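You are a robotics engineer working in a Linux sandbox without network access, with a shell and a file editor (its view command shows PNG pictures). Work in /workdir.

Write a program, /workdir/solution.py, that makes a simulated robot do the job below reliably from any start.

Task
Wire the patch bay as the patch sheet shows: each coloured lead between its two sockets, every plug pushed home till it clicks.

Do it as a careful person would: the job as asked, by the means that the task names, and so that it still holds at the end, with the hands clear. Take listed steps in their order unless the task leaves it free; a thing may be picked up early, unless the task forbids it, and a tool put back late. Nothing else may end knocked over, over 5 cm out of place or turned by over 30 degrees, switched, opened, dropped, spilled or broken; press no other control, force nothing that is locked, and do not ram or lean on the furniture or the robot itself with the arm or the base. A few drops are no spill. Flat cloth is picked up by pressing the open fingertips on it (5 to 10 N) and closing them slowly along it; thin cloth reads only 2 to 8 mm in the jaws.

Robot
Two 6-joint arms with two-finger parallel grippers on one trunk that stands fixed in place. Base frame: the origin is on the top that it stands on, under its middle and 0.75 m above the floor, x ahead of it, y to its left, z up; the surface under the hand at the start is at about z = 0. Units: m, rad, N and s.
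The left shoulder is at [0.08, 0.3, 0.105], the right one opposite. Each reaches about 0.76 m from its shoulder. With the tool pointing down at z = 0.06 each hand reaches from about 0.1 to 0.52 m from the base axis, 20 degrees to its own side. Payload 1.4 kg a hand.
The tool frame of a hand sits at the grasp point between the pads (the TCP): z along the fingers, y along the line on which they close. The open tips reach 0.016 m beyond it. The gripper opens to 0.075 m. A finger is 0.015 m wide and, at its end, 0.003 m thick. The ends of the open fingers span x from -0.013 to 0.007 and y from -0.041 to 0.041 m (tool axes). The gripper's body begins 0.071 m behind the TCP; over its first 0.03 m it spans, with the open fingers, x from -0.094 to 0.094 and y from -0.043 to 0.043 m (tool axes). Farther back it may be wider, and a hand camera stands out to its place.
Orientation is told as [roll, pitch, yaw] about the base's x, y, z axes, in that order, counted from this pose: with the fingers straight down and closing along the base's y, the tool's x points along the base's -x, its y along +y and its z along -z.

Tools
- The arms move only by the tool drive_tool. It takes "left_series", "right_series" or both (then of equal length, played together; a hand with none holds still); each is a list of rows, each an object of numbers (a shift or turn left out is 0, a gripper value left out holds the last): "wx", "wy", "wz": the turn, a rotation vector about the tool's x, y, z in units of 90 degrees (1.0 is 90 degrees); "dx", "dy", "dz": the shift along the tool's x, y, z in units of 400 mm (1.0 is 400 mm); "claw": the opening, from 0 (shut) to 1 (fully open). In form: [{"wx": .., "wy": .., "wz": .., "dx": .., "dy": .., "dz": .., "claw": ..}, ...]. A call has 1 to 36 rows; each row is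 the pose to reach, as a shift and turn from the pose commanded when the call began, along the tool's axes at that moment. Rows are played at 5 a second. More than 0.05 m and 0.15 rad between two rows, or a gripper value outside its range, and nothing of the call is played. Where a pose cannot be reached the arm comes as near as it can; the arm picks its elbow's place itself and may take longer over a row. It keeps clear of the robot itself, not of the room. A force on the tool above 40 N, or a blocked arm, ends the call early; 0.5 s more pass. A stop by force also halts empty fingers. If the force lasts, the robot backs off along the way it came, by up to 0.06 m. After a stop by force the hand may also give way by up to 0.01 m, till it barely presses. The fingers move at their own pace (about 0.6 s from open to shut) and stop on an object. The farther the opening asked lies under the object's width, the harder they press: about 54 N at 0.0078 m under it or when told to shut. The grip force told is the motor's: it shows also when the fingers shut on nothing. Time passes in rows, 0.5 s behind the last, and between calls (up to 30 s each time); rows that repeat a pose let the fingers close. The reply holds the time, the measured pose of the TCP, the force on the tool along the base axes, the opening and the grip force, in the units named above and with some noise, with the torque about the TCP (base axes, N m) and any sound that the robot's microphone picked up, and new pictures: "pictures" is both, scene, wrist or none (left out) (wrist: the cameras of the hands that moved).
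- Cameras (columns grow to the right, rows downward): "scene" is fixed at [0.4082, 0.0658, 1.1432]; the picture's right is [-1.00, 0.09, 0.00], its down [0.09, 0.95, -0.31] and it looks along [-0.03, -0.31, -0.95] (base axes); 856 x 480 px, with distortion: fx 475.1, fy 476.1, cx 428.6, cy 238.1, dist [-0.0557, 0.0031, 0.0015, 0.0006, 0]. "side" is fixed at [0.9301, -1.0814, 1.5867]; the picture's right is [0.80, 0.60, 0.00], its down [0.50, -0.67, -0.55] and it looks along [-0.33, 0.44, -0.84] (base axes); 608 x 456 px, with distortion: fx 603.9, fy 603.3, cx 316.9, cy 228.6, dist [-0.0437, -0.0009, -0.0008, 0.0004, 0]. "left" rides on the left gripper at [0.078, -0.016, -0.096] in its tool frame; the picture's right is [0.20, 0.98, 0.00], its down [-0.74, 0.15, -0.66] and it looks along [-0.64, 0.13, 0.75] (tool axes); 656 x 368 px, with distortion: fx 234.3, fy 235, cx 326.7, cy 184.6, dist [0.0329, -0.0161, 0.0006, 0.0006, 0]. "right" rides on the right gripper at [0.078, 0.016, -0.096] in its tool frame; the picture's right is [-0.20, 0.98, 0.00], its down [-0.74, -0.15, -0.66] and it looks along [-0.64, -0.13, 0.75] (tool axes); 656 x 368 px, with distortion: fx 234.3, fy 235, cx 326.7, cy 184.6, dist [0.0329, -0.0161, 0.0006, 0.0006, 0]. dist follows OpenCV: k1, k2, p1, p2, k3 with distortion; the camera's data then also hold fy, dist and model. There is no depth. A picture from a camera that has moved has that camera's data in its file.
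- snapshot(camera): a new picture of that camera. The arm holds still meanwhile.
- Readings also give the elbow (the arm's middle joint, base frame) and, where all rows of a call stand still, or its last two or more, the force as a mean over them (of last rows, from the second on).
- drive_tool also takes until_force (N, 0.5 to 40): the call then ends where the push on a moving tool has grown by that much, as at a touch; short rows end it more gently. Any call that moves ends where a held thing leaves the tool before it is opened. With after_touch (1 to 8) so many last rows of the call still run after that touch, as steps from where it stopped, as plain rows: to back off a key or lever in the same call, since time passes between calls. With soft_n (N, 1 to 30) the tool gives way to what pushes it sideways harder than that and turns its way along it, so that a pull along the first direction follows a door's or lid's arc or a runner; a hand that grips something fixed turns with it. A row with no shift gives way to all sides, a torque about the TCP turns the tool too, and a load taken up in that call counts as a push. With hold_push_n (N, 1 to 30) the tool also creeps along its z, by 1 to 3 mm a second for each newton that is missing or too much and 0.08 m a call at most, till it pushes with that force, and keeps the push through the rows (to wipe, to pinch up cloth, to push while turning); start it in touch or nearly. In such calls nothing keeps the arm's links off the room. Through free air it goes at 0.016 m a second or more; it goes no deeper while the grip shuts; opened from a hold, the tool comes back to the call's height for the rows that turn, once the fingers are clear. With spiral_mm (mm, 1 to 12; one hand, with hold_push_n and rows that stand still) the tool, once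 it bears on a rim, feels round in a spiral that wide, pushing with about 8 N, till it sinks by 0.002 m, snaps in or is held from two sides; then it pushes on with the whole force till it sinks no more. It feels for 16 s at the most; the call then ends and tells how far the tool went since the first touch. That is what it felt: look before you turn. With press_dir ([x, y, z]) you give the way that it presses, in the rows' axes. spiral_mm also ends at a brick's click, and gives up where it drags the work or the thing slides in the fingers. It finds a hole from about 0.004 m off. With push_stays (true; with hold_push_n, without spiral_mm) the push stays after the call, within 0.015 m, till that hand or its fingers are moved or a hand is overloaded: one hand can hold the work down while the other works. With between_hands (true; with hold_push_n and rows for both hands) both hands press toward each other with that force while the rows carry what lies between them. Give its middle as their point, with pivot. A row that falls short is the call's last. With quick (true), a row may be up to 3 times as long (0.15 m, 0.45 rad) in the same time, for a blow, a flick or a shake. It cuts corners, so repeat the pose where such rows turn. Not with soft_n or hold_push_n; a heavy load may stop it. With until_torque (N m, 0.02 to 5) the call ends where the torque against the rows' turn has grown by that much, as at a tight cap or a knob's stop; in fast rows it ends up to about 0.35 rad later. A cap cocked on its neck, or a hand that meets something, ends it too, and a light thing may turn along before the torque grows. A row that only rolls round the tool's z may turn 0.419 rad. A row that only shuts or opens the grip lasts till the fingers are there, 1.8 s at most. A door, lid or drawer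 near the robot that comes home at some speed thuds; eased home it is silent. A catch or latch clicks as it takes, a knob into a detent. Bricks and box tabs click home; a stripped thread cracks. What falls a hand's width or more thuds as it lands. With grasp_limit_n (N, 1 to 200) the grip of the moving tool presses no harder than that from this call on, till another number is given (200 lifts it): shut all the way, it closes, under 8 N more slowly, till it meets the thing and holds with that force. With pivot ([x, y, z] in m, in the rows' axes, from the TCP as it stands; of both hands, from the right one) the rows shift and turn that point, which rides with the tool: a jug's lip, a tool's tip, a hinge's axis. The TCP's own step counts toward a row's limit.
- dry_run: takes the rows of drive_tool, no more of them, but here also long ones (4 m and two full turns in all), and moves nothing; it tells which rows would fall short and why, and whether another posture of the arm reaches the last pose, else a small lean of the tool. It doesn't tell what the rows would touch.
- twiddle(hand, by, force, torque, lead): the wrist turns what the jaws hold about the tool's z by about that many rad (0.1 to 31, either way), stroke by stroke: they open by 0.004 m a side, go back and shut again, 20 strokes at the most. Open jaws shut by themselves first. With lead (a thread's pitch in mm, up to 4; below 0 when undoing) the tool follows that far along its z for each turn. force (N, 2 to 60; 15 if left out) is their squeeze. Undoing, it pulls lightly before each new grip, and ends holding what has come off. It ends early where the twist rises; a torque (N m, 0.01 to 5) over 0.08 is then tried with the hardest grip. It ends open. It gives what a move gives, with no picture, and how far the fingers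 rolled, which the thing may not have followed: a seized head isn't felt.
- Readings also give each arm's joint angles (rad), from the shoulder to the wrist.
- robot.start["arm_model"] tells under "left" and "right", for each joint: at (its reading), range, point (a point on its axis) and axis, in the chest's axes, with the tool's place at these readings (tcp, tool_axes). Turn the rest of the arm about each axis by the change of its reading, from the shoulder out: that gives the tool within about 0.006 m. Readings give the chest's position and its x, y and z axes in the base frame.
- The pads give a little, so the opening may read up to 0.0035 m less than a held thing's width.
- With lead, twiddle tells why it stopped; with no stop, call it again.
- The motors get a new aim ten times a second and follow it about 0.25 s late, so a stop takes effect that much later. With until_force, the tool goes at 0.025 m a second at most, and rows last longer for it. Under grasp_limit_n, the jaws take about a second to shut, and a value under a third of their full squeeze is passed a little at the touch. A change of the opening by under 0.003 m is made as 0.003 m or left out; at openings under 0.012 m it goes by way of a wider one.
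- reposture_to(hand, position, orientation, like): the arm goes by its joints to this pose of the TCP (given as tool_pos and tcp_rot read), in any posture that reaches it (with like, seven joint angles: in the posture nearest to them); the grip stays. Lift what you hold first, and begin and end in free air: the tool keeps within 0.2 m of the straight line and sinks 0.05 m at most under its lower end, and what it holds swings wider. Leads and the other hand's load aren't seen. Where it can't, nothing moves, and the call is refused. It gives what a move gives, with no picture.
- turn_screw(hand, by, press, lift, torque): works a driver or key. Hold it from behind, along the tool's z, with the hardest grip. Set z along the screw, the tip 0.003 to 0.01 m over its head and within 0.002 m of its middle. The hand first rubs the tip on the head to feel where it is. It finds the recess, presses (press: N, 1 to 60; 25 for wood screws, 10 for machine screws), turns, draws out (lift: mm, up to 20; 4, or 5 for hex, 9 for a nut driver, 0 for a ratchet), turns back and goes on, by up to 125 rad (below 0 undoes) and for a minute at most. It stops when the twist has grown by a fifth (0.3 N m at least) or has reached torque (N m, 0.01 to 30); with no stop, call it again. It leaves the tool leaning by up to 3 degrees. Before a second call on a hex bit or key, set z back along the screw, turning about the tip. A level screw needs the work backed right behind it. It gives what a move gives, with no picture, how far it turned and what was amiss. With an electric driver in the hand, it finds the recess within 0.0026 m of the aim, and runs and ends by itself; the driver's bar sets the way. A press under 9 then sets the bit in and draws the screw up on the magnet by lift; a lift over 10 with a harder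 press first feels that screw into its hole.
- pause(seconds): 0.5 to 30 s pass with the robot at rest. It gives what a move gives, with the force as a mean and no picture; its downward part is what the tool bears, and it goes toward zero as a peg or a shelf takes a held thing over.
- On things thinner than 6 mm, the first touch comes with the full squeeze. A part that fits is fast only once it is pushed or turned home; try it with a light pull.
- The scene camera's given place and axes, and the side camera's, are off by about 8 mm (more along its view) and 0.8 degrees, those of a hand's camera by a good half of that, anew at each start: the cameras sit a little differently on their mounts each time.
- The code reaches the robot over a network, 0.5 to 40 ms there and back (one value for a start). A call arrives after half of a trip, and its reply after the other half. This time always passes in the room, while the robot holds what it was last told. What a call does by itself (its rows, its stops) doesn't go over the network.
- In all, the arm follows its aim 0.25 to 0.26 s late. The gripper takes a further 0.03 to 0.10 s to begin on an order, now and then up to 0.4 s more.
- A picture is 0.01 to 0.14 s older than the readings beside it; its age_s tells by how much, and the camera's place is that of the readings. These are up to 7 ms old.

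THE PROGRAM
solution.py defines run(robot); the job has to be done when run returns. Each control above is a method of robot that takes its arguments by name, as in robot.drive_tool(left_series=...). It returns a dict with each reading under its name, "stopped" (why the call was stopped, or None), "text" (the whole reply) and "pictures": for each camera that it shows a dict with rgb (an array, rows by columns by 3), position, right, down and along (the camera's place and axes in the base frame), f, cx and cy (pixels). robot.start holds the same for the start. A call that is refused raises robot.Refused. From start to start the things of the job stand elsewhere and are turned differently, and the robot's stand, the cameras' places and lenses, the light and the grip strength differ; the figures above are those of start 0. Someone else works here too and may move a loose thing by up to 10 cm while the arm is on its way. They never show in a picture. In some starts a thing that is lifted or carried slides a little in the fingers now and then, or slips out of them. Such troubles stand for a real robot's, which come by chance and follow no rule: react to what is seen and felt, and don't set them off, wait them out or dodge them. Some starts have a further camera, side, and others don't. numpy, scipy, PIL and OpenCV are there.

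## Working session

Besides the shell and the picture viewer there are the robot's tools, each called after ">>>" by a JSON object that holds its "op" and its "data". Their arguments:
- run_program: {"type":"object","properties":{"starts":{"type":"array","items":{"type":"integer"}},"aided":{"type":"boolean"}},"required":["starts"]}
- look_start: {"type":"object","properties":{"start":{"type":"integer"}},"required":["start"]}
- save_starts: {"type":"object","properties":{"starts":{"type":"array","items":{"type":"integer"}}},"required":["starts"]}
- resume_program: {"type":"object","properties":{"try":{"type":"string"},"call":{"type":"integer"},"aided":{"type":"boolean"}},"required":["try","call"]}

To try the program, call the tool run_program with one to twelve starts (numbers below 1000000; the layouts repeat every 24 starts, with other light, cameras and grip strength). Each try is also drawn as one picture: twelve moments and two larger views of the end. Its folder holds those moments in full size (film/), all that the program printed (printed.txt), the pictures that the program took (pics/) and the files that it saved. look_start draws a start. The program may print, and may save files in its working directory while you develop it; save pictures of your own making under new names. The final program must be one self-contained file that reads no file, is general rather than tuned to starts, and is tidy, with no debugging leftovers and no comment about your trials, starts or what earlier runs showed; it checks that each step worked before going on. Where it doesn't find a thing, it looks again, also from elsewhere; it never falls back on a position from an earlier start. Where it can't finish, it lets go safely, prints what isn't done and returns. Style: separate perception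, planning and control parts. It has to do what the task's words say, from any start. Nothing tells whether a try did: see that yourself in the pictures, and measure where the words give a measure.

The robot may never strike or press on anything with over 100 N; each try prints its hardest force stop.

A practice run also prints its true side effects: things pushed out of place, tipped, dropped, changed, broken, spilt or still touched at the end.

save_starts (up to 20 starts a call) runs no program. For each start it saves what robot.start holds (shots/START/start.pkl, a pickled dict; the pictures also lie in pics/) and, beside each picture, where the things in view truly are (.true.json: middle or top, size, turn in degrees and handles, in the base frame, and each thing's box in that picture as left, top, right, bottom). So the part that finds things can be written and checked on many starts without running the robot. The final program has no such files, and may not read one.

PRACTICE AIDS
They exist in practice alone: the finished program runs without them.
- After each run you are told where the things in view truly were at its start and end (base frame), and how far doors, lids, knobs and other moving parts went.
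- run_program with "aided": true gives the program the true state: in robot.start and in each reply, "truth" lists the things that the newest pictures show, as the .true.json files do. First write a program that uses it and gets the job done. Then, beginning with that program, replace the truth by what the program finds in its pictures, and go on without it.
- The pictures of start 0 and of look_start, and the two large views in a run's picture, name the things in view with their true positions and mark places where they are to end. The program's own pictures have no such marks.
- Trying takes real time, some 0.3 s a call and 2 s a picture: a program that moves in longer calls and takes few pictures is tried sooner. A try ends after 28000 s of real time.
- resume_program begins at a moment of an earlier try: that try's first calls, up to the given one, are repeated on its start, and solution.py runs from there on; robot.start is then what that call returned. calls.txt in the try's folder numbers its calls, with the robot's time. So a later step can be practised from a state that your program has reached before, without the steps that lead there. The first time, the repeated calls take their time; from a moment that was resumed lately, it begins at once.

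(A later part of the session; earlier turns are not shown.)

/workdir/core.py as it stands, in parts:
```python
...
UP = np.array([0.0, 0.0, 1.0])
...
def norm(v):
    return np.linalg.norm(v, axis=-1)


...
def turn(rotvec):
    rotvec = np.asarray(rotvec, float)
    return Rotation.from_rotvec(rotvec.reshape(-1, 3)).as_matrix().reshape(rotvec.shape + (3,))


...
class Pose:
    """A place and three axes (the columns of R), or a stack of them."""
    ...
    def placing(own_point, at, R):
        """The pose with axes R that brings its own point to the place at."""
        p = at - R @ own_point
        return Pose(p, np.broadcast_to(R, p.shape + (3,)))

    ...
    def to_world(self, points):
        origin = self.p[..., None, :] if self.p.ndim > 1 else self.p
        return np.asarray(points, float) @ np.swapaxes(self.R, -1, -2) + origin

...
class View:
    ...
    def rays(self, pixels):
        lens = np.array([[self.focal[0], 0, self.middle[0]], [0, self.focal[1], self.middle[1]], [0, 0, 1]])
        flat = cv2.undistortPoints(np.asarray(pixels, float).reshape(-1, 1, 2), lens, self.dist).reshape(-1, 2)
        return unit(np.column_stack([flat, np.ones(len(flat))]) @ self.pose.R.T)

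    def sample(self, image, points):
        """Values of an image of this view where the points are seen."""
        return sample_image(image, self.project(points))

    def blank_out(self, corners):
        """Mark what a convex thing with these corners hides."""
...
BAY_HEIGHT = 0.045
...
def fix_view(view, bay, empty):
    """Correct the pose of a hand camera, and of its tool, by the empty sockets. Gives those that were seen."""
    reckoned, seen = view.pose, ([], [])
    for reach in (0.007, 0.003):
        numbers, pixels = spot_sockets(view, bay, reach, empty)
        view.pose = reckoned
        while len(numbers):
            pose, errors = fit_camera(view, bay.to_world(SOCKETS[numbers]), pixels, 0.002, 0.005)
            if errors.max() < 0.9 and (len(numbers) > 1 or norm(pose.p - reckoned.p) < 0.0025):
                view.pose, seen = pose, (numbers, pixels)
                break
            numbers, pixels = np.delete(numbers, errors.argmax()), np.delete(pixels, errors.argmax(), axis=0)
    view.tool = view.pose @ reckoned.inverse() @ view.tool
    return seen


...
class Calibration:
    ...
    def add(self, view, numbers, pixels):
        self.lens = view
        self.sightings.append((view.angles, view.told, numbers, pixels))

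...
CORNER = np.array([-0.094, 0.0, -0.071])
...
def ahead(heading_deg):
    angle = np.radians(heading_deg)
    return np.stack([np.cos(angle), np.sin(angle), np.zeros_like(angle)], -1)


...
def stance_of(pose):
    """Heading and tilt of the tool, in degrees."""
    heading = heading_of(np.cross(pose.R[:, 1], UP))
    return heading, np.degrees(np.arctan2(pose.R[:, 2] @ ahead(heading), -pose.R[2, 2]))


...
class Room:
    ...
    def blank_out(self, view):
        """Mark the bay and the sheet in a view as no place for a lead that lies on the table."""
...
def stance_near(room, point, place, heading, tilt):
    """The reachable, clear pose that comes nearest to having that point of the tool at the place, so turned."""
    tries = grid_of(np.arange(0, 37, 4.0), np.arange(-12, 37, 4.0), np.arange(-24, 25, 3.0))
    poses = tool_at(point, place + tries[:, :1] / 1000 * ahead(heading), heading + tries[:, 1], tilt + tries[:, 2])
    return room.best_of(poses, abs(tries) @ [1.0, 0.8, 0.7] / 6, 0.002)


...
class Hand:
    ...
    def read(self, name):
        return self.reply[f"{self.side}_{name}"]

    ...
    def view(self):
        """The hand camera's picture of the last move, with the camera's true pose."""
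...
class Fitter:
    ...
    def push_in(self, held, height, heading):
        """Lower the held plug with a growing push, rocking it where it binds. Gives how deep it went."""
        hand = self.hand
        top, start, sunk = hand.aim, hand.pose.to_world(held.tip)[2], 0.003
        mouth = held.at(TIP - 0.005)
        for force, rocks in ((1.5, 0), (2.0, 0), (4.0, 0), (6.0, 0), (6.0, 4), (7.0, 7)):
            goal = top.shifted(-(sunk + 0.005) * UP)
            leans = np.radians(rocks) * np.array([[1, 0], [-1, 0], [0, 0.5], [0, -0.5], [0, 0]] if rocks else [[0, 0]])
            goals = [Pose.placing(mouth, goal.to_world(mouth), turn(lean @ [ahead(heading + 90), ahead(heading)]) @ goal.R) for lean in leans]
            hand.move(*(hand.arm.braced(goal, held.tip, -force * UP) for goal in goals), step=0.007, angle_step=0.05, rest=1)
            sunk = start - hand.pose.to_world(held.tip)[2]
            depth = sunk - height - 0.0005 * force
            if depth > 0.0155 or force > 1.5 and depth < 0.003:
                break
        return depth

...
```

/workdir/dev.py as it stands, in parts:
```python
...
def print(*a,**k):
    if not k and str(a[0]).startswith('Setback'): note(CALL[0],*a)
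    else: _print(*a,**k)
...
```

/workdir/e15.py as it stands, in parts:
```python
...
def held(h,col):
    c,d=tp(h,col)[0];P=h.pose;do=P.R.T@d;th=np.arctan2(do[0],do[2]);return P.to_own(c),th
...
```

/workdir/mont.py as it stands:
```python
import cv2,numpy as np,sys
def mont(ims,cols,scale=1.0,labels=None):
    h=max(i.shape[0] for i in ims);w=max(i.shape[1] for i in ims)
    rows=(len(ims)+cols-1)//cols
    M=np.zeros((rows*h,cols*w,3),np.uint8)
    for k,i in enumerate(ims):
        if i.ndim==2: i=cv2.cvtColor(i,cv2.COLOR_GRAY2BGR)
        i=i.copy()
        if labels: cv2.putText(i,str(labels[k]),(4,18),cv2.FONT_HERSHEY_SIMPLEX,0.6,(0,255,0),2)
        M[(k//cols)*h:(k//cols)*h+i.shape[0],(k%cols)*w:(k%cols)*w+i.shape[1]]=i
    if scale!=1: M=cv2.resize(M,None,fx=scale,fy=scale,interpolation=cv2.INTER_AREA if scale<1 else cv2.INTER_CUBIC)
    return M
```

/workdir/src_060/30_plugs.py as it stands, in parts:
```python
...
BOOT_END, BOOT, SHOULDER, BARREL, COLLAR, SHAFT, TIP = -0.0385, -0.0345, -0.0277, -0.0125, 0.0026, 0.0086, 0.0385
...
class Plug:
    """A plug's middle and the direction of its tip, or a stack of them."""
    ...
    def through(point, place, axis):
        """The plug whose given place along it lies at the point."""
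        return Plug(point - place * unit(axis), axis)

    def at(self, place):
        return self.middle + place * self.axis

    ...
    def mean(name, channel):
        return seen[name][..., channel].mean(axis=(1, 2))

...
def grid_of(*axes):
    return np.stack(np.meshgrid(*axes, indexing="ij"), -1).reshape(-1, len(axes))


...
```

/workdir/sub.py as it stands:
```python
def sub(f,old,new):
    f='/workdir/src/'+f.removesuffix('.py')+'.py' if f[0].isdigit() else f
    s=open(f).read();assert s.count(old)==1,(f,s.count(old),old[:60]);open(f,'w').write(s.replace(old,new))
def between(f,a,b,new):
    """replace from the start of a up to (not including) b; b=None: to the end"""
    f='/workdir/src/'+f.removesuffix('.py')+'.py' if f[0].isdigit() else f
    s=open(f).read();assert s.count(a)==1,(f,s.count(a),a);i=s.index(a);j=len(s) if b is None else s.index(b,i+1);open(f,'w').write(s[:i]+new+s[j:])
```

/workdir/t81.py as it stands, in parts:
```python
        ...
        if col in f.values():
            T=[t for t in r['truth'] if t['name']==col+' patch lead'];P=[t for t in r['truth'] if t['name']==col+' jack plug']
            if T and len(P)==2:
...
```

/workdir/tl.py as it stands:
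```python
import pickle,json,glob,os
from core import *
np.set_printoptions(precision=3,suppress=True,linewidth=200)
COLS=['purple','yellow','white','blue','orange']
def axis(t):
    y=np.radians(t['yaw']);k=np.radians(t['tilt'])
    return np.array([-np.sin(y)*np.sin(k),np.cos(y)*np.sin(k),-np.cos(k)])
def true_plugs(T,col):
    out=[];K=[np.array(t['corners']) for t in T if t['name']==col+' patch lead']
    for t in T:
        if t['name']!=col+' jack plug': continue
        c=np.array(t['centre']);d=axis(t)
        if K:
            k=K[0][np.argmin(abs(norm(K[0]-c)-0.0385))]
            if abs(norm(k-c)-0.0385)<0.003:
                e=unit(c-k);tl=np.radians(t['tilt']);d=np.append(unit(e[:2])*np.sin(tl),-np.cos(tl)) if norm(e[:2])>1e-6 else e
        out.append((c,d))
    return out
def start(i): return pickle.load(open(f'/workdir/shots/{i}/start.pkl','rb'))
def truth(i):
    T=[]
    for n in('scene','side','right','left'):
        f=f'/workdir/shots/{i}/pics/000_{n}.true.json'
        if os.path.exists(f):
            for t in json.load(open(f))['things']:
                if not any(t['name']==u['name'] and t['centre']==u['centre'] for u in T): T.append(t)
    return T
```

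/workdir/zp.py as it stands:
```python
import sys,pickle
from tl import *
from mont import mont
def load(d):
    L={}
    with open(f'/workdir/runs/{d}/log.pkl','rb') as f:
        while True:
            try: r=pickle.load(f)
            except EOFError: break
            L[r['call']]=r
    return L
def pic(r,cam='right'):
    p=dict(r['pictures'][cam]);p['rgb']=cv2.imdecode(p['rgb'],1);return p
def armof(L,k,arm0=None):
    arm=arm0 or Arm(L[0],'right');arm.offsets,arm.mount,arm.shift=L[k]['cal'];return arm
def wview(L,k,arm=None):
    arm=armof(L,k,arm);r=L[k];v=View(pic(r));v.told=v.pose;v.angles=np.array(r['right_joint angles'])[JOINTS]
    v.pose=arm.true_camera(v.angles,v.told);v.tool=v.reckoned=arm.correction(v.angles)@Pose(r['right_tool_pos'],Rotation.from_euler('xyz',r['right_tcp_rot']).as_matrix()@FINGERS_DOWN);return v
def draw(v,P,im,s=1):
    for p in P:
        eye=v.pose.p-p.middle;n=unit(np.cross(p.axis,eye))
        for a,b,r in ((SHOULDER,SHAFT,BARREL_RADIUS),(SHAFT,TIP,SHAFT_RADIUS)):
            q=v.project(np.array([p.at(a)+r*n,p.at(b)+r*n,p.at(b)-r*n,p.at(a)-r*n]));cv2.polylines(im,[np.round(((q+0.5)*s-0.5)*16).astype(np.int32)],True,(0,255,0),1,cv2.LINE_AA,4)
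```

View /workdir/v/a.png

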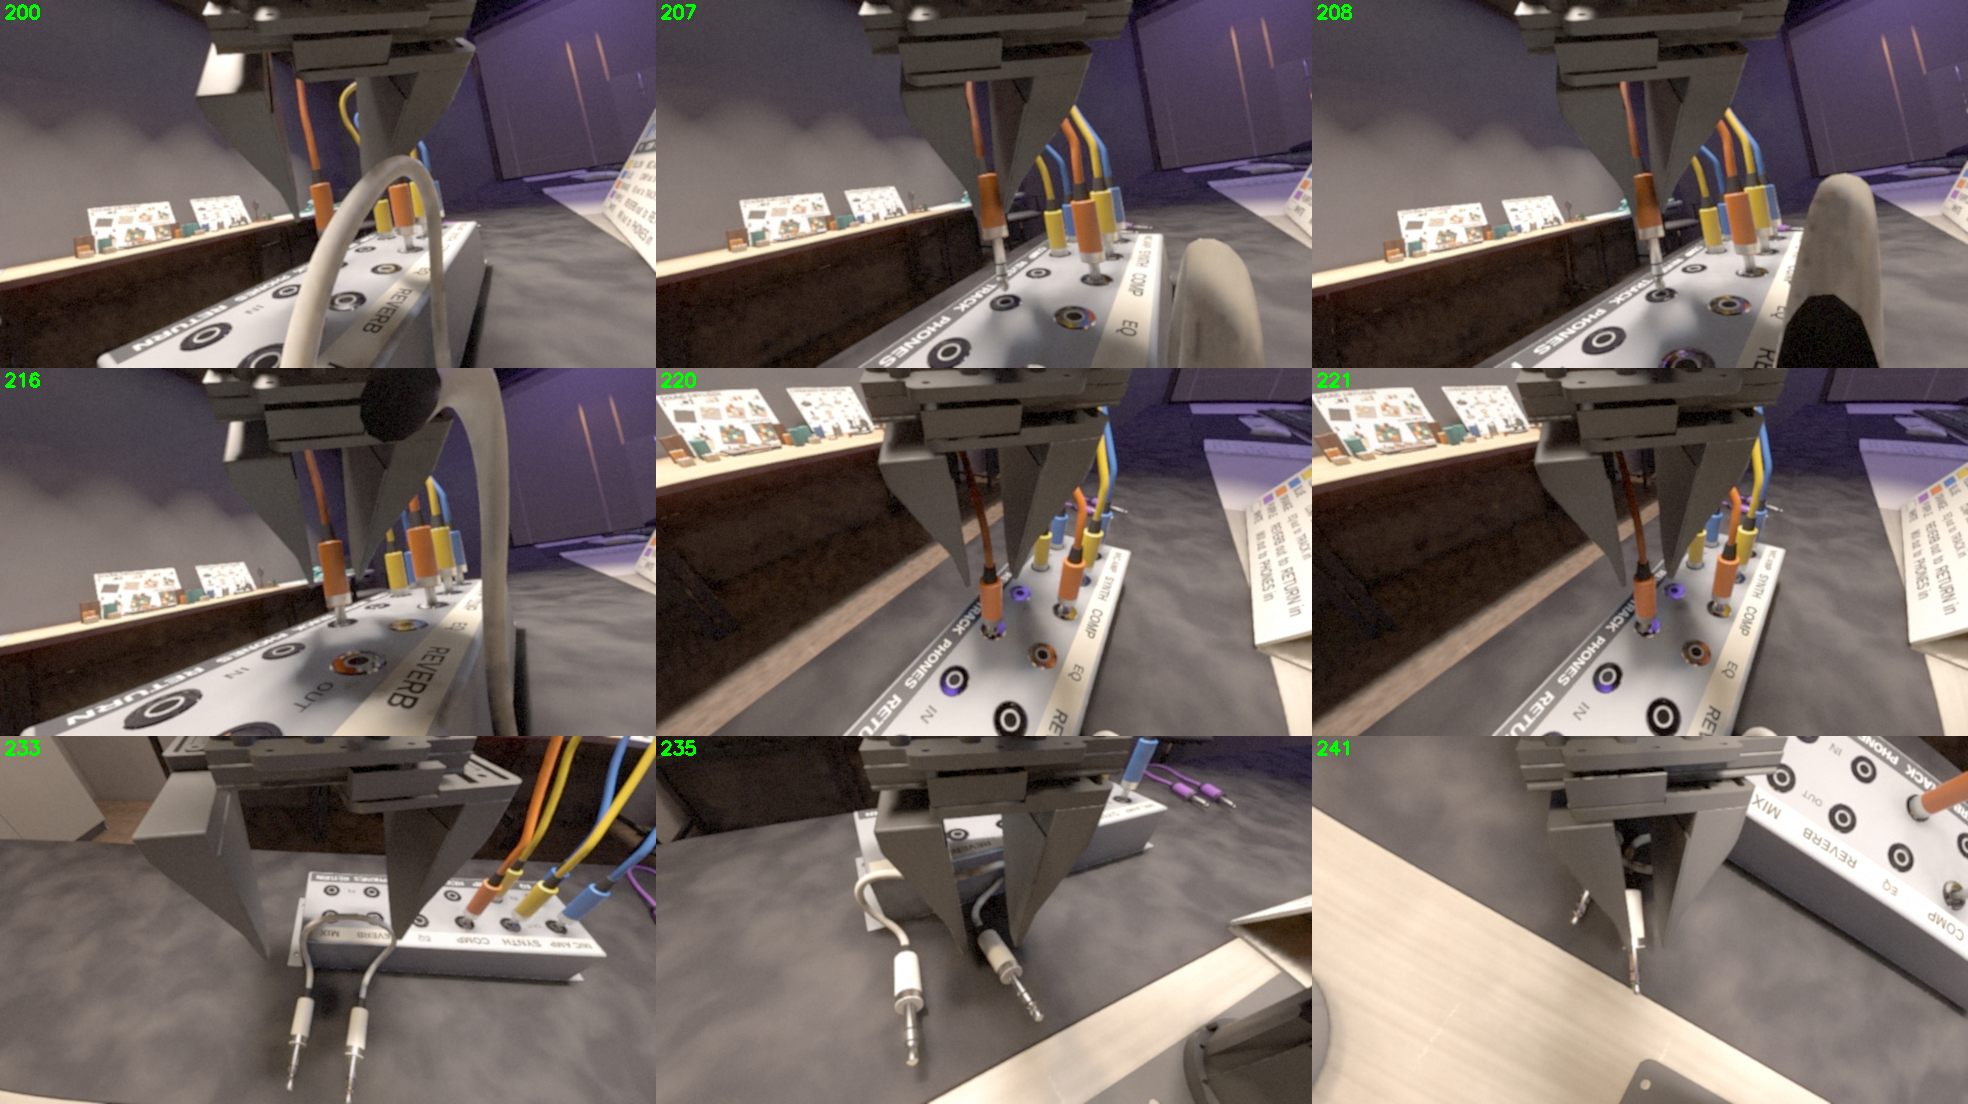

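```bash
cd /workdir; cat > t84.py <<'EOF'
from zp import *
col=sys.argv[2]
for d in sys.argv[1].split(','):
    L=load(d);out=[];last=None
    for k in sorted(L):
        r=L[k]
        if not(r.get('truth') and r['pictures']) or k>int(sys.argv[3]): continue
        T=[t for t in r['truth'] if t['name']==col+' patch lead'];P=[t for t in r['truth'] if t['name']==col+' jack plug']
        if T:
            s=str([np.round(np.array(t['centre'])*1000).astype(int).tolist() for t in T+P]).replace(' ','')
            if s!=last: out.append(f"{k}:{r['tag'].split('.')[-1][:7]}{s}")
            last=s
    print(d,*out,sep='\n')
print(T[0])
EOF
python3 t84.py 053_start4807 white 222; python3 - <<'EOF'
from zp import *
L=load('053_start4807')
ims=[];lab=[]
for k in (0,3,4,5,6,7,8,9,10,11,12,13):
    for c in L.get(k,{}).get('pictures',{}):
        print(k,c,end='; ')
EOF
```

```text
053_start4807
0:[[231,-197,49],[171,-209,7],[177,-162,7]]
52:align[[230,-199,49],[167,-209,7],[176,-162,7]]
112:align[[228,-197,49],[166,-208,7],[174,-163,7]]
208:pinch[[229,-200,28],[166,-219,9],[174,-163,13]]
213:swivel[[218,-115,9],[163,-157,7],[184,-120,7]]
219:find_le[[232,-114,23],[165,-114,7],[196,-98,7]]
{'name': 'white patch lead', 'centre': [0.232, -0.114, 0.023], 'corners': [[0.22, -0.159, 0.021], [0.229, -0.164, 0.008], [0.254, -0.07, 0.028], [0.25, -0.068, 0.038]], 'top_z': 0.049}
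0 scene; 0 right; 0 left; 0 side; 3 scene; 5 scene; 6 right; 7 right; 8 right; 9 right; 10 right; 12 scene; 
```

>>> {"op": "run_program", "data": {"starts": [7210,7208], "aided": true}}

```text
start 7210: the program ran to its end; ended at 640 s after 414 calls; force stops 0; side effects: none; picture: runs/061_start7210/film.png
truly, at the start (base frame, m): purple patch lead middle [0.383, -0.62, 0.004]; purple jack plug middle [0.281, -0.622, 0.007], turned 77.0 degrees; purple jack plug middle [0.291, -0.575, 0.007], turned 78.0 degrees; yellow patch lead middle [0.384, -0.521, 0.004]; yellow jack plug middle [0.283, -0.522, 0.007], turned 77.0 degrees; yellow jack plug middle [0.293, -0.476, 0.007], turned 77.0 degrees; white patch lead middle [0.287, -0.116, 0.004]; white jack plug middle [0.186, -0.129, 0.007], turned 85.0 degrees; white jack plug middle [0.191, -0.082, 0.007], turned 84.0 degrees; blue patch lead middle [0.328, 0.054, 0.004]; blue jack plug middle [0.232, 0.022, 0.007], turned 95.0 degrees; blue jack plug middle [0.228, 0.07, 0.007], turned 95.0 degrees; orange patch lead middle [0.383, 0.215, 0.004]; orange jack plug middle [0.311, 0.144, 0.007], turned 121.0 degrees; orange jack plug middle [0.286, 0.185, 0.007], turned 121.0 degrees; patch sheet middle [0.048, -0.55, 0.107], turned 78.0 degrees
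truly, at the end (base frame, m): purple patch lead middle [0.3, -0.208, 0.151]; purple jack plug middle [0.271, -0.225, 0.054], turned 44.0 degrees; purple jack plug middle [0.309, -0.182, 0.054], turned 51.0 degrees; yellow patch lead middle [0.298, -0.384, 0.151]; yellow jack plug middle [0.271, -0.398, 0.054], turned 30.0 degrees; yellow jack plug middle [0.309, -0.354, 0.054], turned 27.0 degrees; white patch lead middle [0.288, -0.238, 0.12]; white jack plug middle [0.271, -0.183, 0.054], turned 23.0 degrees; white jack plug middle [0.309, -0.225, 0.054], turned 41.0 degrees; blue patch lead middle [0.299, -0.359, 0.145]; blue jack plug middle [0.271, -0.312, 0.054], turned 49.0 degrees; blue jack plug middle [0.309, -0.397, 0.054], turned 34.0 degrees; orange patch lead middle [0.295, -0.264, 0.152]; orange jack plug middle [0.271, -0.269, 0.054], turned 67.0 degrees; orange jack plug middle [0.309, -0.268, 0.054], turned 47.0 degrees; amplifier leaflet middle [0.006, 0.66, 0.133], turned 90.0 degrees
bbl 94 ; bye 181 ; bor 267 ; bwh 340 ; pwh 358 ; bpu 448 ; ppu 466 ; swh 494 ; sor 531 ; sbl 558 ; sye 592 ; pwh 611 ; pbl 629 ; left []
cpu 31

start 7208: the program ran to its end; ended at 693 s after 436 calls; force stops 0; side effects: none; picture: runs/061_start7208/film.png
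truly, at the start (base frame, m): purple patch lead middle [0.423, -0.526, 0.004]; purple jack plug middle [0.334, -0.576, 0.007], turned 106.0 degrees; purple jack plug middle [0.321, -0.53, 0.007], turned 106.0 degrees; yellow patch lead middle [0.382, -0.435, 0.004]; yellow jack plug middle [0.286, -0.469, 0.007], turned 96.0 degrees; yellow jack plug middle [0.281, -0.421, 0.007], turned 96.0 degrees; white patch lead middle [0.275, -0.068, 0.004]; white jack plug middle [0.175, -0.087, 0.007], turned 88.0 degrees; white jack plug middle [0.177, -0.04, 0.007], turned 88.0 degrees; blue patch lead middle [0.367, 0.101, 0.004]; blue jack plug middle [0.281, 0.046, 0.007], turned 108.0 degrees; blue jack plug middle [0.266, 0.092, 0.007], turned 108.0 degrees; orange patch lead middle [0.381, 0.198, 0.004]; orange jack plug middle [0.287, 0.159, 0.007], turned 99.0 degrees; orange jack plug middle [0.279, 0.207, 0.007], turned 99.0 degrees; patch sheet middle [0.102, -0.546, 0.107], turned 89.0 degrees
truly, at the end (base frame, m): purple patch lead middle [0.3, -0.159, 0.151]; purple jack plug middle [0.271, -0.176, 0.054], turned 46.0 degrees; purple jack plug middle [0.309, -0.133, 0.054], turned 49.0 degrees; yellow patch lead middle [0.299, -0.332, 0.151]; yellow jack plug middle [0.271, -0.348, 0.054], turned 28.0 degrees; yellow jack plug middle [0.309, -0.305, 0.054], turned 30.0 degrees; white patch lead middle [0.3, -0.152, 0.15]; white jack plug middle [0.271, -0.133, 0.054], turned 18.0 degrees; white jack plug middle [0.309, -0.175, 0.054], turned 50.0 degrees; blue patch lead middle [0.298, -0.309, 0.145]; blue jack plug middle [0.271, -0.262, 0.054], turned 37.0 degrees; blue jack plug middle [0.309, -0.347, 0.054], turned 33.0 degrees; orange patch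 lead middle [0.297, -0.216, 0.152]; orange jack plug middle [0.271, -0.219, 0.054], turned 63.0 degrees; orange jack plug middle [0.309, -0.218, 0.054], turned 54.0 degrees; burnt valve middle [0.2, 0.53, 0.044], turned 90.0 degrees
bbl 108 ; bye 194 ; bor 294 ; bwh 387 ; bpu 490 ; ppu 511 ; swh 536 ; sor 579 ; sbl 606 ; sye 645 ; pwh 665 ; pbl 682 ; left []
cpu 30
```

```bash
cd /workdir; sed -n 1,40p src/10_geometry.py; cat src/80_picker.py; python3 - <<'EOF'
import ast,re,collections
s=open('/workdir/core.py').read();t=ast.parse(s)
words=collections.Counter(re.findall(r'[A-Za-z_]\w*',s))
defs=set()
for n in ast.walk(t):
    if isinstance(n,(ast.FunctionDef,ast.ClassDef)): defs.add(n.name)
    elif isinstance(n,ast.Name) and isinstance(n.ctx,ast.Store): defs.add(n.id)
    elif isinstance(n,ast.alias): defs.add(n.asname or n.name)
    elif isinstance(n,ast.Attribute) and isinstance(n.ctx,ast.Store): defs.add(n.attr)
print('once:',[d for d in defs if words[d]==1])
for f in ast.walk(t):
    if isinstance(f,ast.FunctionDef):
        st={n.id for n in ast.walk(f) if isinstance(n,ast.Name) and isinstance(n.ctx,ast.Store)}|{a.arg for a in f.args.args}
        ld={n.id for n in ast.walk(f) if isinstance(n,ast.Name) and isinstance(n.ctx,ast.Load)}
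        if st-ld-{'_','self','cls'}: print(f.name,st-ld-{'_','self','cls'})
print(max(map(len,s.split('\n'))),sum(len(l)>140 for l in s.split('\n')))
EOF
```

```text
"""Wire the patch bay as the patch sheet shows.

Parts: geometry, perception (bay, sheet, plugs), arm model, planning, control, the job.
Units are metres and radians unless a name says otherwise.
"""
import re
from collections import Counter, namedtuple
from itertools import cycle, product

import cv2
import numpy as np
from scipy.optimize import least_squares
from scipy.spatial.transform import Rotation

# =============================================================================
# Geometry
# =============================================================================

UP = np.array([0.0, 0.0, 1.0])
FINGERS_DOWN = np.diag([-1.0, 1.0, -1.0])


def norm(v):
    return np.linalg.norm(v, axis=-1)


def unit(v):
    v = np.asarray(v, float)
    return v / np.maximum(norm(v), 1e-9)[..., None]


def ramp(x, low, high):
    """0 at low, 1 at high, linear in between."""
    return np.clip((x - low) / (high - low), 0.0, 1.0)


def turn(rotvec):
    rotvec = np.asarray(rotvec, float)
    return Rotation.from_rotvec(rotvec.reshape(-1, 3)).as_matrix().reshape(rotvec.shape + (3,))

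# =============================================================================
# Control: taking a lead off the table
# =============================================================================

SLACK, NARROW, AJAR, WIDE = 0.24, 0.33, 0.38, 0.42
CARRY_HEIGHT = 0.335


def holds_barrel(hand):
    return 0.011 < hand.width < 0.0148


def hoisting(hand, room, held):
    """Poses that lift the held plug till its partner hangs clear above the other leads."""
    return carrying(room, hand.aim, held, hand.aim.to_world(held.tip), (0.14, 0.24, CARRY_HEIGHT))


class Picker:
    """Takes one plug of a lead and lifts it upright, with the other one hanging beside it."""

    def __init__(self, hand, room, scout):
        self.hand, self.room, self.scout = hand, room, scout
        self.planner = TablePlanner(room)
        self.clutter = None
        self.tried, self.last_seen = Counter(), {}

    def take(self, colour):
        """Lift a lead by a plug. Gives that plug in the tool's frame, and the side on which its partner hangs.

        Holds that have been tried on this lead before are the less likely to be chosen again.
        """
        hand, tried = self.hand, self.tried
        for _ in range(7):
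            plugs, self.clutter = self.scout.find_lead(self.room, self.planner, colour, self.last_seen.get(colour, []))
            sides = sides_of(plugs)
            holds = [(plug, place, 30 * (side < 0) + 120 * (place != GRIP_PLACE) - 100 * place + 100 * tried[colour, side, place])
                     for plug, side in zip(plugs, sides) for place in (GRIP_PLACE,) + CABLE_PLACES]
            grasp = self.planner.grasp(holds, plugs, self.clutter)
            if grasp is None:
                raise Trouble(f"the {colour} lead lies out of reach")
            side = sides[plugs.index(grasp.plug)]
            tried[colour, side, grasp.place] += 1
            held = self.pinch(colour, grasp)
            if held is not None and (grasp.place != GRIP_PLACE or held.axis[0] < 0):
                self.drag(held, side, 0.08)
            elif held is not None and (held := self.stand_up(colour, held, side)):
                side = self.hoist(colour, held, side, [hand.seen])
                if holds_barrel(hand):
                    return held, side
            self.leave(colour)
        raise Trouble(f"the {colour} lead could not be picked up")

    def hoist(self, colour, held, side, views):
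        """Lift the lead clear. Tells on which side the free plug hangs, from a new view, the given ones and the expected side."""
        view = self.hand.look(*hoisting(self.hand, self.room, held), step=0.035, calm=True)
        return hanging_side([*views, view], colour, held, side)

    def pinch(self, colour, grasp):
        """Close the fingers on a lying lead, after a close look. Gives its plug in the tool's frame, or None."""
        hand, planner = self.hand, self.planner
        for _ in range(3):
            before = grasp
            if norm(hand.aim.to_world(PAD) - grasp.spot) > 0.05:
                travel(hand, self.room, planner.steepest(grasp.spot + 0.06 * UP, grasp.heading, grasp.tilt), claw=AJAR)
            view = hand.look(planner.steepest(grasp.spot + 0.022 * UP, grasp.heading, grasp.tilt), step=0.02, claw=AJAR)
            plugs = self.close_look(view, colour, grasp.plug)
            grasp = plugs and planner.grasp([(plugs[0], grasp.place, 0)], plugs, self.clutter, grasp.heading)
            if not grasp:
                return None
            if norm(grasp.spot - before.spot) < 0.015 and abs(wrapped(grasp.heading - before.heading)) < 15:
                break
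        self.settle(on_table(grasp.spot, grasp.heading, grasp.tilt), 0.012)
        hand.move(claw=0, rest=2)
        caught = holds_barrel(hand) if grasp.place == GRIP_PLACE else 0.002 < hand.width < 0.0075
        return self.in_jaws(grasp.plug) if caught else None

    def settle(self, goal, height):
        """Bring the fingertips down on the table at the goal, from that height."""
        hand = self.hand
        aim = goal.shifted(np.clip(hand.aim.p - hand.pose.p, -0.003, 0.003) * [1, 1, 0])
        hand.move(aim.shifted(height * UP), aim.shifted(-0.002 * UP), step=0.008, rest=1)
        error = np.clip(goal.to_world(PAD) - hand.pose.to_world(PAD), -0.012, 0.012) * [1, 1, 0]
        if norm(error) > 0.005:
            hand.move(hand.aim.shifted(error + 0.006 * UP), hand.aim.shifted(error), rest=1)

    def in_jaws(self, plug):
        """A lying plug in the tool's frame, as it sits once the jaws have shut on it."""
        held = plug.moved(on_table(self.hand.pose.to_world(PAD), *stance_of(self.hand.pose)).inverse())
        return Plug(held.middle * [1, 0, 1], held.axis * [1, 0, 1])

    def close_look(self, view, colour, expected):
        """The plug that lies about as expected, then its partner if that shows close by."""
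        place = expected.at(GRIP_PLACE)
        plugs = [plug for plug in lying_plugs(view, colour, place[:2], (0.03, 0.03), 0.0) if plug.score > 0.6]
        plugs.sort(key=lambda plug: 25 * norm(plug.at(GRIP_PLACE) - place) + norm(plug.axis - expected.axis) - plug.score)
        if not plugs or norm(plugs[0].at(GRIP_PLACE) - place) > 0.035 or plugs[0].axis @ expected.axis < 0.6:
            return []
        plugs = plugs[:1] + [plug for plug in plugs[1:2] if plug.score > 0.7]
        self.room.blank_out(view)
        blank_out_hand(view, self.hand.width)
        self.clutter.update(view, plugs, 0.25)
        return plugs

    def stand_up(self, colour, held, side):
        """Drag the plug in the jaws to where it is clear and can be held steeply, and stand it up. Gives it as it sits, or None."""
        hand = self.hand
        for attempt in range(4):
            plug = held.moved(hand.pose)
            crossed = attempt < 2 and self.clutter.gaps(lead_marks(plug.at(GRIP_PLACE), -plug.axis, side))[6:].min() < 0.002
            raising = 48 < upright_tilt(held) < 60.5 and not crossed and self.planner.raising(hand.pose, held, side)
            if raising:
                way = [hand.pose.shifted(0.002 * UP), hand.pose.shifted(0.008 * UP), *raising]
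                view = hand.look(*way[1:], step=0.02, angle_step=0.1)
                if not holds_barrel(hand):
                    return None
                tipped = Plug.through(held.at(GRIP_PLACE), GRIP_PLACE, turn(np.radians([0, 25, 0])) @ held.axis)
                held, tipped = (held_plug([view], colour, guess, 0.004) for guess in (held, tipped))
                held = tipped if tipped.score > held.score + 0.03 else held
                if abs((PAD - held.middle) @ held.axis - GRIP_PLACE) < 0.012 and 42 < upright_tilt(held) < 62:
                    return held
                hand.move(*way[::-1], step=0.02, angle_step=0.1)
            elif not self.drag(held, side, 0.08 if crossed else 0.02):
                return None
            if not (held := self.swivel(colour, held, bool(raising) and upright_tilt(held) > 66)):
                return None
        return None

    def drag(self, held, side, least):
        """Drag the held lead toward a stage. Tells whether it came along."""
        hand = self.hand
        path = self.planner.drag(hand.pose, held.moved(hand.pose), side, self.clutter, least)
        if path:
            hand.move(*(pose.shifted(0.009 * UP) for pose in [hand.pose] + path), path[-1].shifted(0.002 * UP),
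                      step=0.015, angle_step=0.08)
        return bool(path) and hand.width > 0.002

    def swivel(self, colour, held, tipped):
        """Slacken the grip on the lying plug, tilt the hand back round it, and grip again. Gives the plug as it sits, or None.

        A plug that a kink in its cable has tipped up is pressed flat with the fingertips first.
        """
        hand, (heading, _) = self.hand, stance_of(self.hand.pose)
        plug = held.moved(hand.pose)
        plug = Plug.through(plug.at(GRIP_PLACE) * [1, 1, 0] + BARREL_RADIUS * UP, GRIP_PLACE, plug.axis * [1, 1, 0])
        _, tilt = stance_of(self.planner.steepest(plug.at(GRIP_PLACE), heading, STEEP))
        hand.move(claw=SLACK, rest=1)
        if tipped:
            hand.move(on_table(plug.at(-0.008), heading, tilt).shifted(0.035 * UP), step=0.015)
            hand.move(claw=0.1, rest=1)
            hand.move(hand.aim.shifted(-0.029 * UP), step=0.008, rest=1)
        view = hand.look(on_table(plug.at(GRIP_PLACE), heading, tilt).shifted(0.003 * UP), step=0.015, angle_step=0.12, claw=SLACK)
        for seen in self.close_look(view, colour, plug):
            if abs(view.tool.to_own(seen.at(GRIP_PLACE))[1]) < 0.006:
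                plug = seen
        self.settle(on_table(plug.at(GRIP_PLACE), heading, tilt), 0.002)
        hand.move(claw=0, rest=2)
        return self.in_jaws(plug) if holds_barrel(hand) else None

    def let_go(self):
        """Open the fingers, and rise from the table."""
        hand = self.hand
        hand.move(claw=AJAR, rest=1)
        heading, tilt = stance_of(hand.aim)
        place = hand.aim.to_world(PAD)
        if place[2] < 0.05:
            hand.move(*(self.planner.steepest(place * [1, 1, 0] + height * UP, heading, tilt) for height in (0.03, 0.07)), step=0.025)

    def leave(self, colour):
        """Let go of a lead on the table, and note where."""
        self.last_seen[colour] = [self.hand.pose.to_world(PAD) * [1, 1, 0]]
        self.let_go()

    def lay_down(self, colour, held, side):
        """Put the hanging lead back on the table."""
        hand, way = self.hand, self.planner.laying(held, side, self.clutter)
        if way is None:
            raise Trouble("there is no room on the table to lay a lead down")
        hand.move(*carrying(self.room, way[0], held, way[0].to_world(held.tip), (0.17, 0.24, CARRY_HEIGHT))[::-1], step=0.03, calm=True)
        hand.move(*way, step=0.02, angle_step=0.1)
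        self.leave(colour)


once: ['__matmul__', 'rays', '__getitem__']
update {'count'}
153 8
```

```bash
cd /workdir; grep -n "rays" -B1 -A8 src/10_geometry.py; cat src/32_clutter.py | sed -n 8,35p; grep -n "fix_view" src/*.py; awk 'length>140{print FILENAME": "FNR": "$0}' src/*.py
```

```text
124-
125:    def rays(self, pixels):
126-        lens = np.array([[self.focal[0], 0, self.middle[0]], [0, self.focal[1], self.middle[1]], [0, 0, 1]])
127-        flat = cv2.undistortPoints(np.asarray(pixels, float).reshape(-1, 1, 2), lens, self.dist).reshape(-1, 2)
128-        return unit(np.column_stack([flat, np.ones(len(flat))]) @ self.pose.R.T)
129-
130-    def sample(self, image, points):
131-        """Values of an image of this view where the points are seen."""
132-        return sample_image(image, self.project(points))
133-
        self.grid = plane_grid(0.22, 0.58, self.CELL) + centre * [1, 1, 0] + 0.004 * UP
        self.taken = np.zeros(self.grid.shape[:2], bool)
        self.distances = np.ones(self.grid.shape[:2], np.float32)

    def update(self, view, own_plugs, reach):
        """Take over what the view shows within reach of its camera."""
        pixels = view.project(self.grid)
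        shown = (sample_image(view.open, pixels) > 0.99) & (norm(self.grid - view.pose.p) < reach)
        logs = cv2.GaussianBlur(sample_image(view.logs, pixels), (0, 0), 0.5)

        def standing_out(image):
            image = np.where(shown, image, 9.0).astype(np.float32)
            return cv2.morphologyEx(image, cv2.MORPH_TOPHAT, cv2.getStructuringElement(cv2.MORPH_ELLIPSE, (11, 11)))
        bright = ramp(standing_out(logs.max(axis=-1)), 0.3, 0.7)
        not_metal = np.all([np.ones_like(shown)] + [plug.gaps(self.grid, COLLAR) > 0.009 for plug in own_plugs], axis=0)
        matches = [colour_match(logs, colour) * bright * (True if HUES[colour] else not_metal) for colour in self.colours]
        self.taken = np.where(shown, np.max(matches, axis=0) > 0.45, self.taken)
        count, labels, stats, _ = cv2.connectedComponentsWithStats(self.taken.astype(np.uint8))
        self.taken &= stats[labels, cv2.CC_STAT_AREA] >= 12
        self.distances = cv2.distanceTransform((~self.taken).astype(np.uint8), cv2.DIST_L2, 3) * self.CELL

    def gaps(self, points):
        """How far points on the table are from the nearest of these leads."""
        cells = np.round((points - self.grid[0, 0])[..., :2] / self.CELL).astype(int)
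        cells = np.clip(cells, 0, np.array(self.taken.shape) - 1)
        return self.distances[cells[..., 0], cells[..., 1]]


src/20_bay.py:89:def fix_view(view, bay, empty):
src/85_fitter.py:26:        view.sockets, _ = fix_view(view, self.room.bay, self.empty())
src/30_plugs.py: 270:         plugs = Plug.through(near * [1, 1, 0] + x[:, :3] + BAY_HEIGHT * UP, TIP, np.column_stack([x[:, 3:] * np.sin(lean) / lean, -np.cos(lean)]))
src/30_plugs.py: 280:     skin, boot = (view.sample(image, np.stack([plugs.at(place) for place in places])).mean(axis=0) for places in ((-0.021, -0.004), (BOOT,)))
src/30_plugs.py: 293:         plugs.doubt = 0.02 * (np.square(norm(x[:, :2]) / 0.002) + np.square(norm(x[:, 3:]) / wobble) + np.maximum(abs(x[:, 2]) / 0.022, 1) ** 8 - 1)
src/55_room.py: 49:         view.blank_out(view.tool.to_world(np.vstack([points[part], points[part] * [1, 0, 1] + np.sign(points[part] * [0, 1, 0]) * (width / 2 - 0.002)])))
src/60_table.py: 40:     ahead_by, left_by = grid_of(lengthwise, np.append(np.linspace(-0.008, aside - 0.016, 3), np.linspace(0.008, aside + 0.016, 3))).T[..., None]
src/60_table.py: 153:         costs = 0.2 * norm(tips - bay) + norm(np.column_stack([grips, headings / 500])[:, None] - self.stages * [1, 1, 1, 1 / 500]).min(axis=1)
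src/85_fitter.py: 128:             goals = [Pose.placing(mouth, goal.to_world(mouth), turn(lean @ [ahead(heading + 90), ahead(heading)]) @ goal.R) for lean in leans]
src/85_fitter.py: 206:         hand.move(*(stance_near(self.room, CORNER, self.room.holes[number] * [1, 1, 0] - back * ahead(heading) + height * UP, heading, slant)
```

```bash
cd /workdir; cat > p67.py <<'EOF'
from sub import *
between('10_geometry','    def rays(self, pixels):','    def sample(self, image, points):','')
sub('32_clutter','count, labels, stats, _ =','_, labels, stats, _ =')
sub('20_bay','by the empty sockets. Gives those that were seen."""\n    reckoned, seen = view.pose, ([], [])','by the empty sockets."""\n    reckoned = view.pose')
sub('20_bay','view.pose, seen = pose, (numbers, pixels)','view.pose = pose')
sub('20_bay','''@ view.tool
    return seen
''','''@ view.tool
''')
sub('85_fitter','view.sockets, _ = fix_view(','fix_view(')
sub('30_plugs','''        plugs = Plug.through(near * [1, 1, 0] + x[:, :3] + BAY_HEIGHT * UP, TIP, np.column_stack([x[:, 3:] * np.sin(lean) / lean, -np.cos(lean)]))''',
'''        axes = np.column_stack([x[:, 3:] * np.sin(lean) / lean, -np.cos(lean)])
        plugs = Plug.through(near * [1, 1, 0] + x[:, :3] + BAY_HEIGHT * UP, TIP, axes)''')
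sub('30_plugs','''.mean(axis=0) for places in ((-0.021, -0.004), (BOOT,)))''','''.mean(axis=0)
                  for places in ((-0.021, -0.004), (BOOT,)))''')
sub('30_plugs','''        plugs.doubt = 0.02 * (np.square(norm(x[:, :2]) / 0.002) + np.square(norm(x[:, 3:]) / wobble) + np.maximum(abs(x[:, 2]) / 0.022, 1) ** 8 - 1)''',
'''        too_high = np.maximum(abs(x[:, 2]) / 0.022, 1) ** 8 - 1
        plugs.doubt = 0.02 * (np.square(norm(x[:, :2]) / 0.002) + np.square(norm(x[:, 3:]) / wobble) + too_high)''')
sub('55_room','''        view.blank_out(view.tool.to_world(np.vstack([points[part], points[part] * [1, 0, 1] + np.sign(points[part] * [0, 1, 0]) * (width / 2 - 0.002)])))''',
'''        inner = points[part] * [1, 0, 1] + np.sign(points[part] * [0, 1, 0]) * (width / 2 - 0.002)
        view.blank_out(view.tool.to_world(np.vstack([points[part], inner])))''')
sub('60_table','''    ahead_by, left_by = grid_of(lengthwise, np.append(np.linspace(-0.008, aside - 0.016, 3), np.linspace(0.008, aside + 0.016, 3))).T[..., None]''',
'''    crosswise = np.append(np.linspace(-0.008, aside - 0.016, 3), np.linspace(0.008, aside + 0.016, 3))
    ahead_by, left_by = grid_of(lengthwise, crosswise).T[..., None]''')
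sub('60_table','''        costs = 0.2 * norm(tips - bay) + norm(np.column_stack([grips, headings / 500])[:, None] - self.stages * [1, 1, 1, 1 / 500]).min(axis=1)''',
'''        off_stage = norm(np.column_stack([grips, headings / 500])[:, None] - self.stages * [1, 1, 1, 1 / 500]).min(axis=1)
        costs = 0.2 * norm(tips - bay) + off_stage''')
sub('85_fitter','''            goals = [Pose.placing(mouth, goal.to_world(mouth), turn(lean @ [ahead(heading + 90), ahead(heading)]) @ goal.R) for lean in leans]''',
'''            goals = [Pose.placing(mouth, goal.to_world(mouth), turn(lean @ axes) @ goal.R) for lean in leans]''')
sub('85_fitter','''        mouth = held.at(TIP - 0.005)
''','''        mouth, axes = held.at(TIP - 0.005), ahead(heading + np.array([90, 0]))
''')
sub('85_fitter','''        heading, tilt = stance_of(hand.aim)
        stations''','''        (heading, tilt), foot = stance_of(hand.aim), self.room.holes[number] * [1, 1, 0]
        stations''')
sub('85_fitter','stance_near(self.room, CORNER, self.room.holes[number] * [1, 1, 0] - back','stance_near(self.room, CORNER, foot - back')
EOF
python3 p67.py; python3 build.py dev.py e24.py; timeout 500 python3 smoke.py | tail -2; sed -n 262,300p src/30_plugs.py; sed -n 34,43p src/60_table.py; python3 build.py final; cp -r src src_062
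```

```text
undefined: []
TROUBLE 11 the sockets could not be made out
cpu 1
    seeds = np.random.default_rng(0).normal(size=(1200, 5)) * doubt
    return best_plug(judge, build, seeds, np.array([0.002, 0.002, 0.001, 0.04, 0.02]), rounds=10, starts=2)[0]


def standing_plugs(view, colour, near, reach, holes, most_lean=27):
    """Plugs whose tips rest on the bay, or loosely in one of the holes, within reach of a point; the best first."""
    def build(x):
        lean = np.maximum(norm(x[:, 3:]), 1e-6)[:, None]
        axes = np.column_stack([x[:, 3:] * np.sin(lean) / lean, -np.cos(lean)])
        plugs = Plug.through(near * [1, 1, 0] + x[:, :3] + BAY_HEIGHT * UP, TIP, axes)
        in_hole = norm(plugs.tip[:, None, :2] - holes[:, :2]).min(axis=1, initial=1.0) < 0.005
        rise = x[:, 2] - SHAFT_RADIUS * (1 - np.cos(lean[:, 0]))
        plugs.doubt = 0.02 * np.square((rise - np.where(in_hole, np.clip(rise, -0.01, 0.0), 0.0)) / 0.002)
        return plugs
    most = np.radians(most_lean)
    count = int(np.clip(1.2e8 * (reach * most) ** 2, 2000, 300000))
    seeds = np.random.default_rng(0).uniform([-reach, -reach, -0.002, -most, -most], [reach, reach, 0.002, most, most], (count, 5))
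    seeds = seeds[norm(seeds[:, 3:]) < most + 0.15]
    image, plugs = channels_of(view, colour), build(seeds)
    skin, boot = (view.sample(image, np.stack([plugs.at(place) for place in places])).mean(axis=0)
                  for places in ((-0.021, -0.004), (BOOT,)))
    seeds = seeds[np.argsort(-skin[:, 3] - 0.5 * ramp(skin[:, 0] - boot[:, 0], -0.3, 1.0))[:20000]]
    sunk = [np.append((hole - near)[:2], [-0.009, *lean]) for hole in holes if norm((hole - near)[:2]) < 1.4 * reach
            for lean in grid_of([-0.1, 0.0, 0.1], [-0.1, 0.0, 0.1])]
    seeds = np.vstack([seeds, *sunk])
    return distinct(best_plug(judge_in([view], colour), build, seeds, np.array([0.004, 0.004, 0.002, 0.08, 0.08]), rounds=10))


def seated_plug(views, colour, hole):
    """The plug that sits in a socket, loosely or all the way home."""
    def build(x):
        plugs = Plug.through(hole + x[:, :3] * [1, 1, 0], SHAFT + abs(x[:, 2:3]), np.column_stack([x[:, 3:], -np.ones(len(x))]))
        wobble = np.interp(abs(x[:, 2]), [0.012, 0.018], [0.03, 0.12])
        too_high = np.maximum(abs(x[:, 2]) / 0.022, 1) ** 8 - 1
        plugs.doubt = 0.02 * (np.square(norm(x[:, :2]) / 0.002) + np.square(norm(x[:, 3:]) / wobble) + too_high)
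        return plugs
    seeds = np.random.default_rng(0).uniform([-0.002, -0.002, 0, -0.12, -0.12], [0.002, 0.002, 0.022, 0.12, 0.12], (900, 5))
    return best_plug(judge_in(views, colour, 0.0), build, seeds, np.array([0.001, 0.001, 0.003, 0.04, 0.04]), starts=2)[0]

    return [1, -1] if apart > 0 else [-1, 1]


def finger_marks(places, along, aside=0.0, steep=True):
    """Points of the table that the fingers sweep when they close, that far left of the places, on things that lie along so."""
    lengthwise = [-0.008, 0.002, 0.012, 0.022] if steep else [-0.008, -0.002, 0.004, 0.01]
    crosswise = np.append(np.linspace(-0.008, aside - 0.016, 3), np.linspace(0.008, aside + 0.016, 3))
    ahead_by, left_by = grid_of(lengthwise, crosswise).T[..., None]
    return places[..., None, :] + ahead_by * along[..., None, :] + left_by * np.cross(UP, along)[..., None, :]

undefined: []
```

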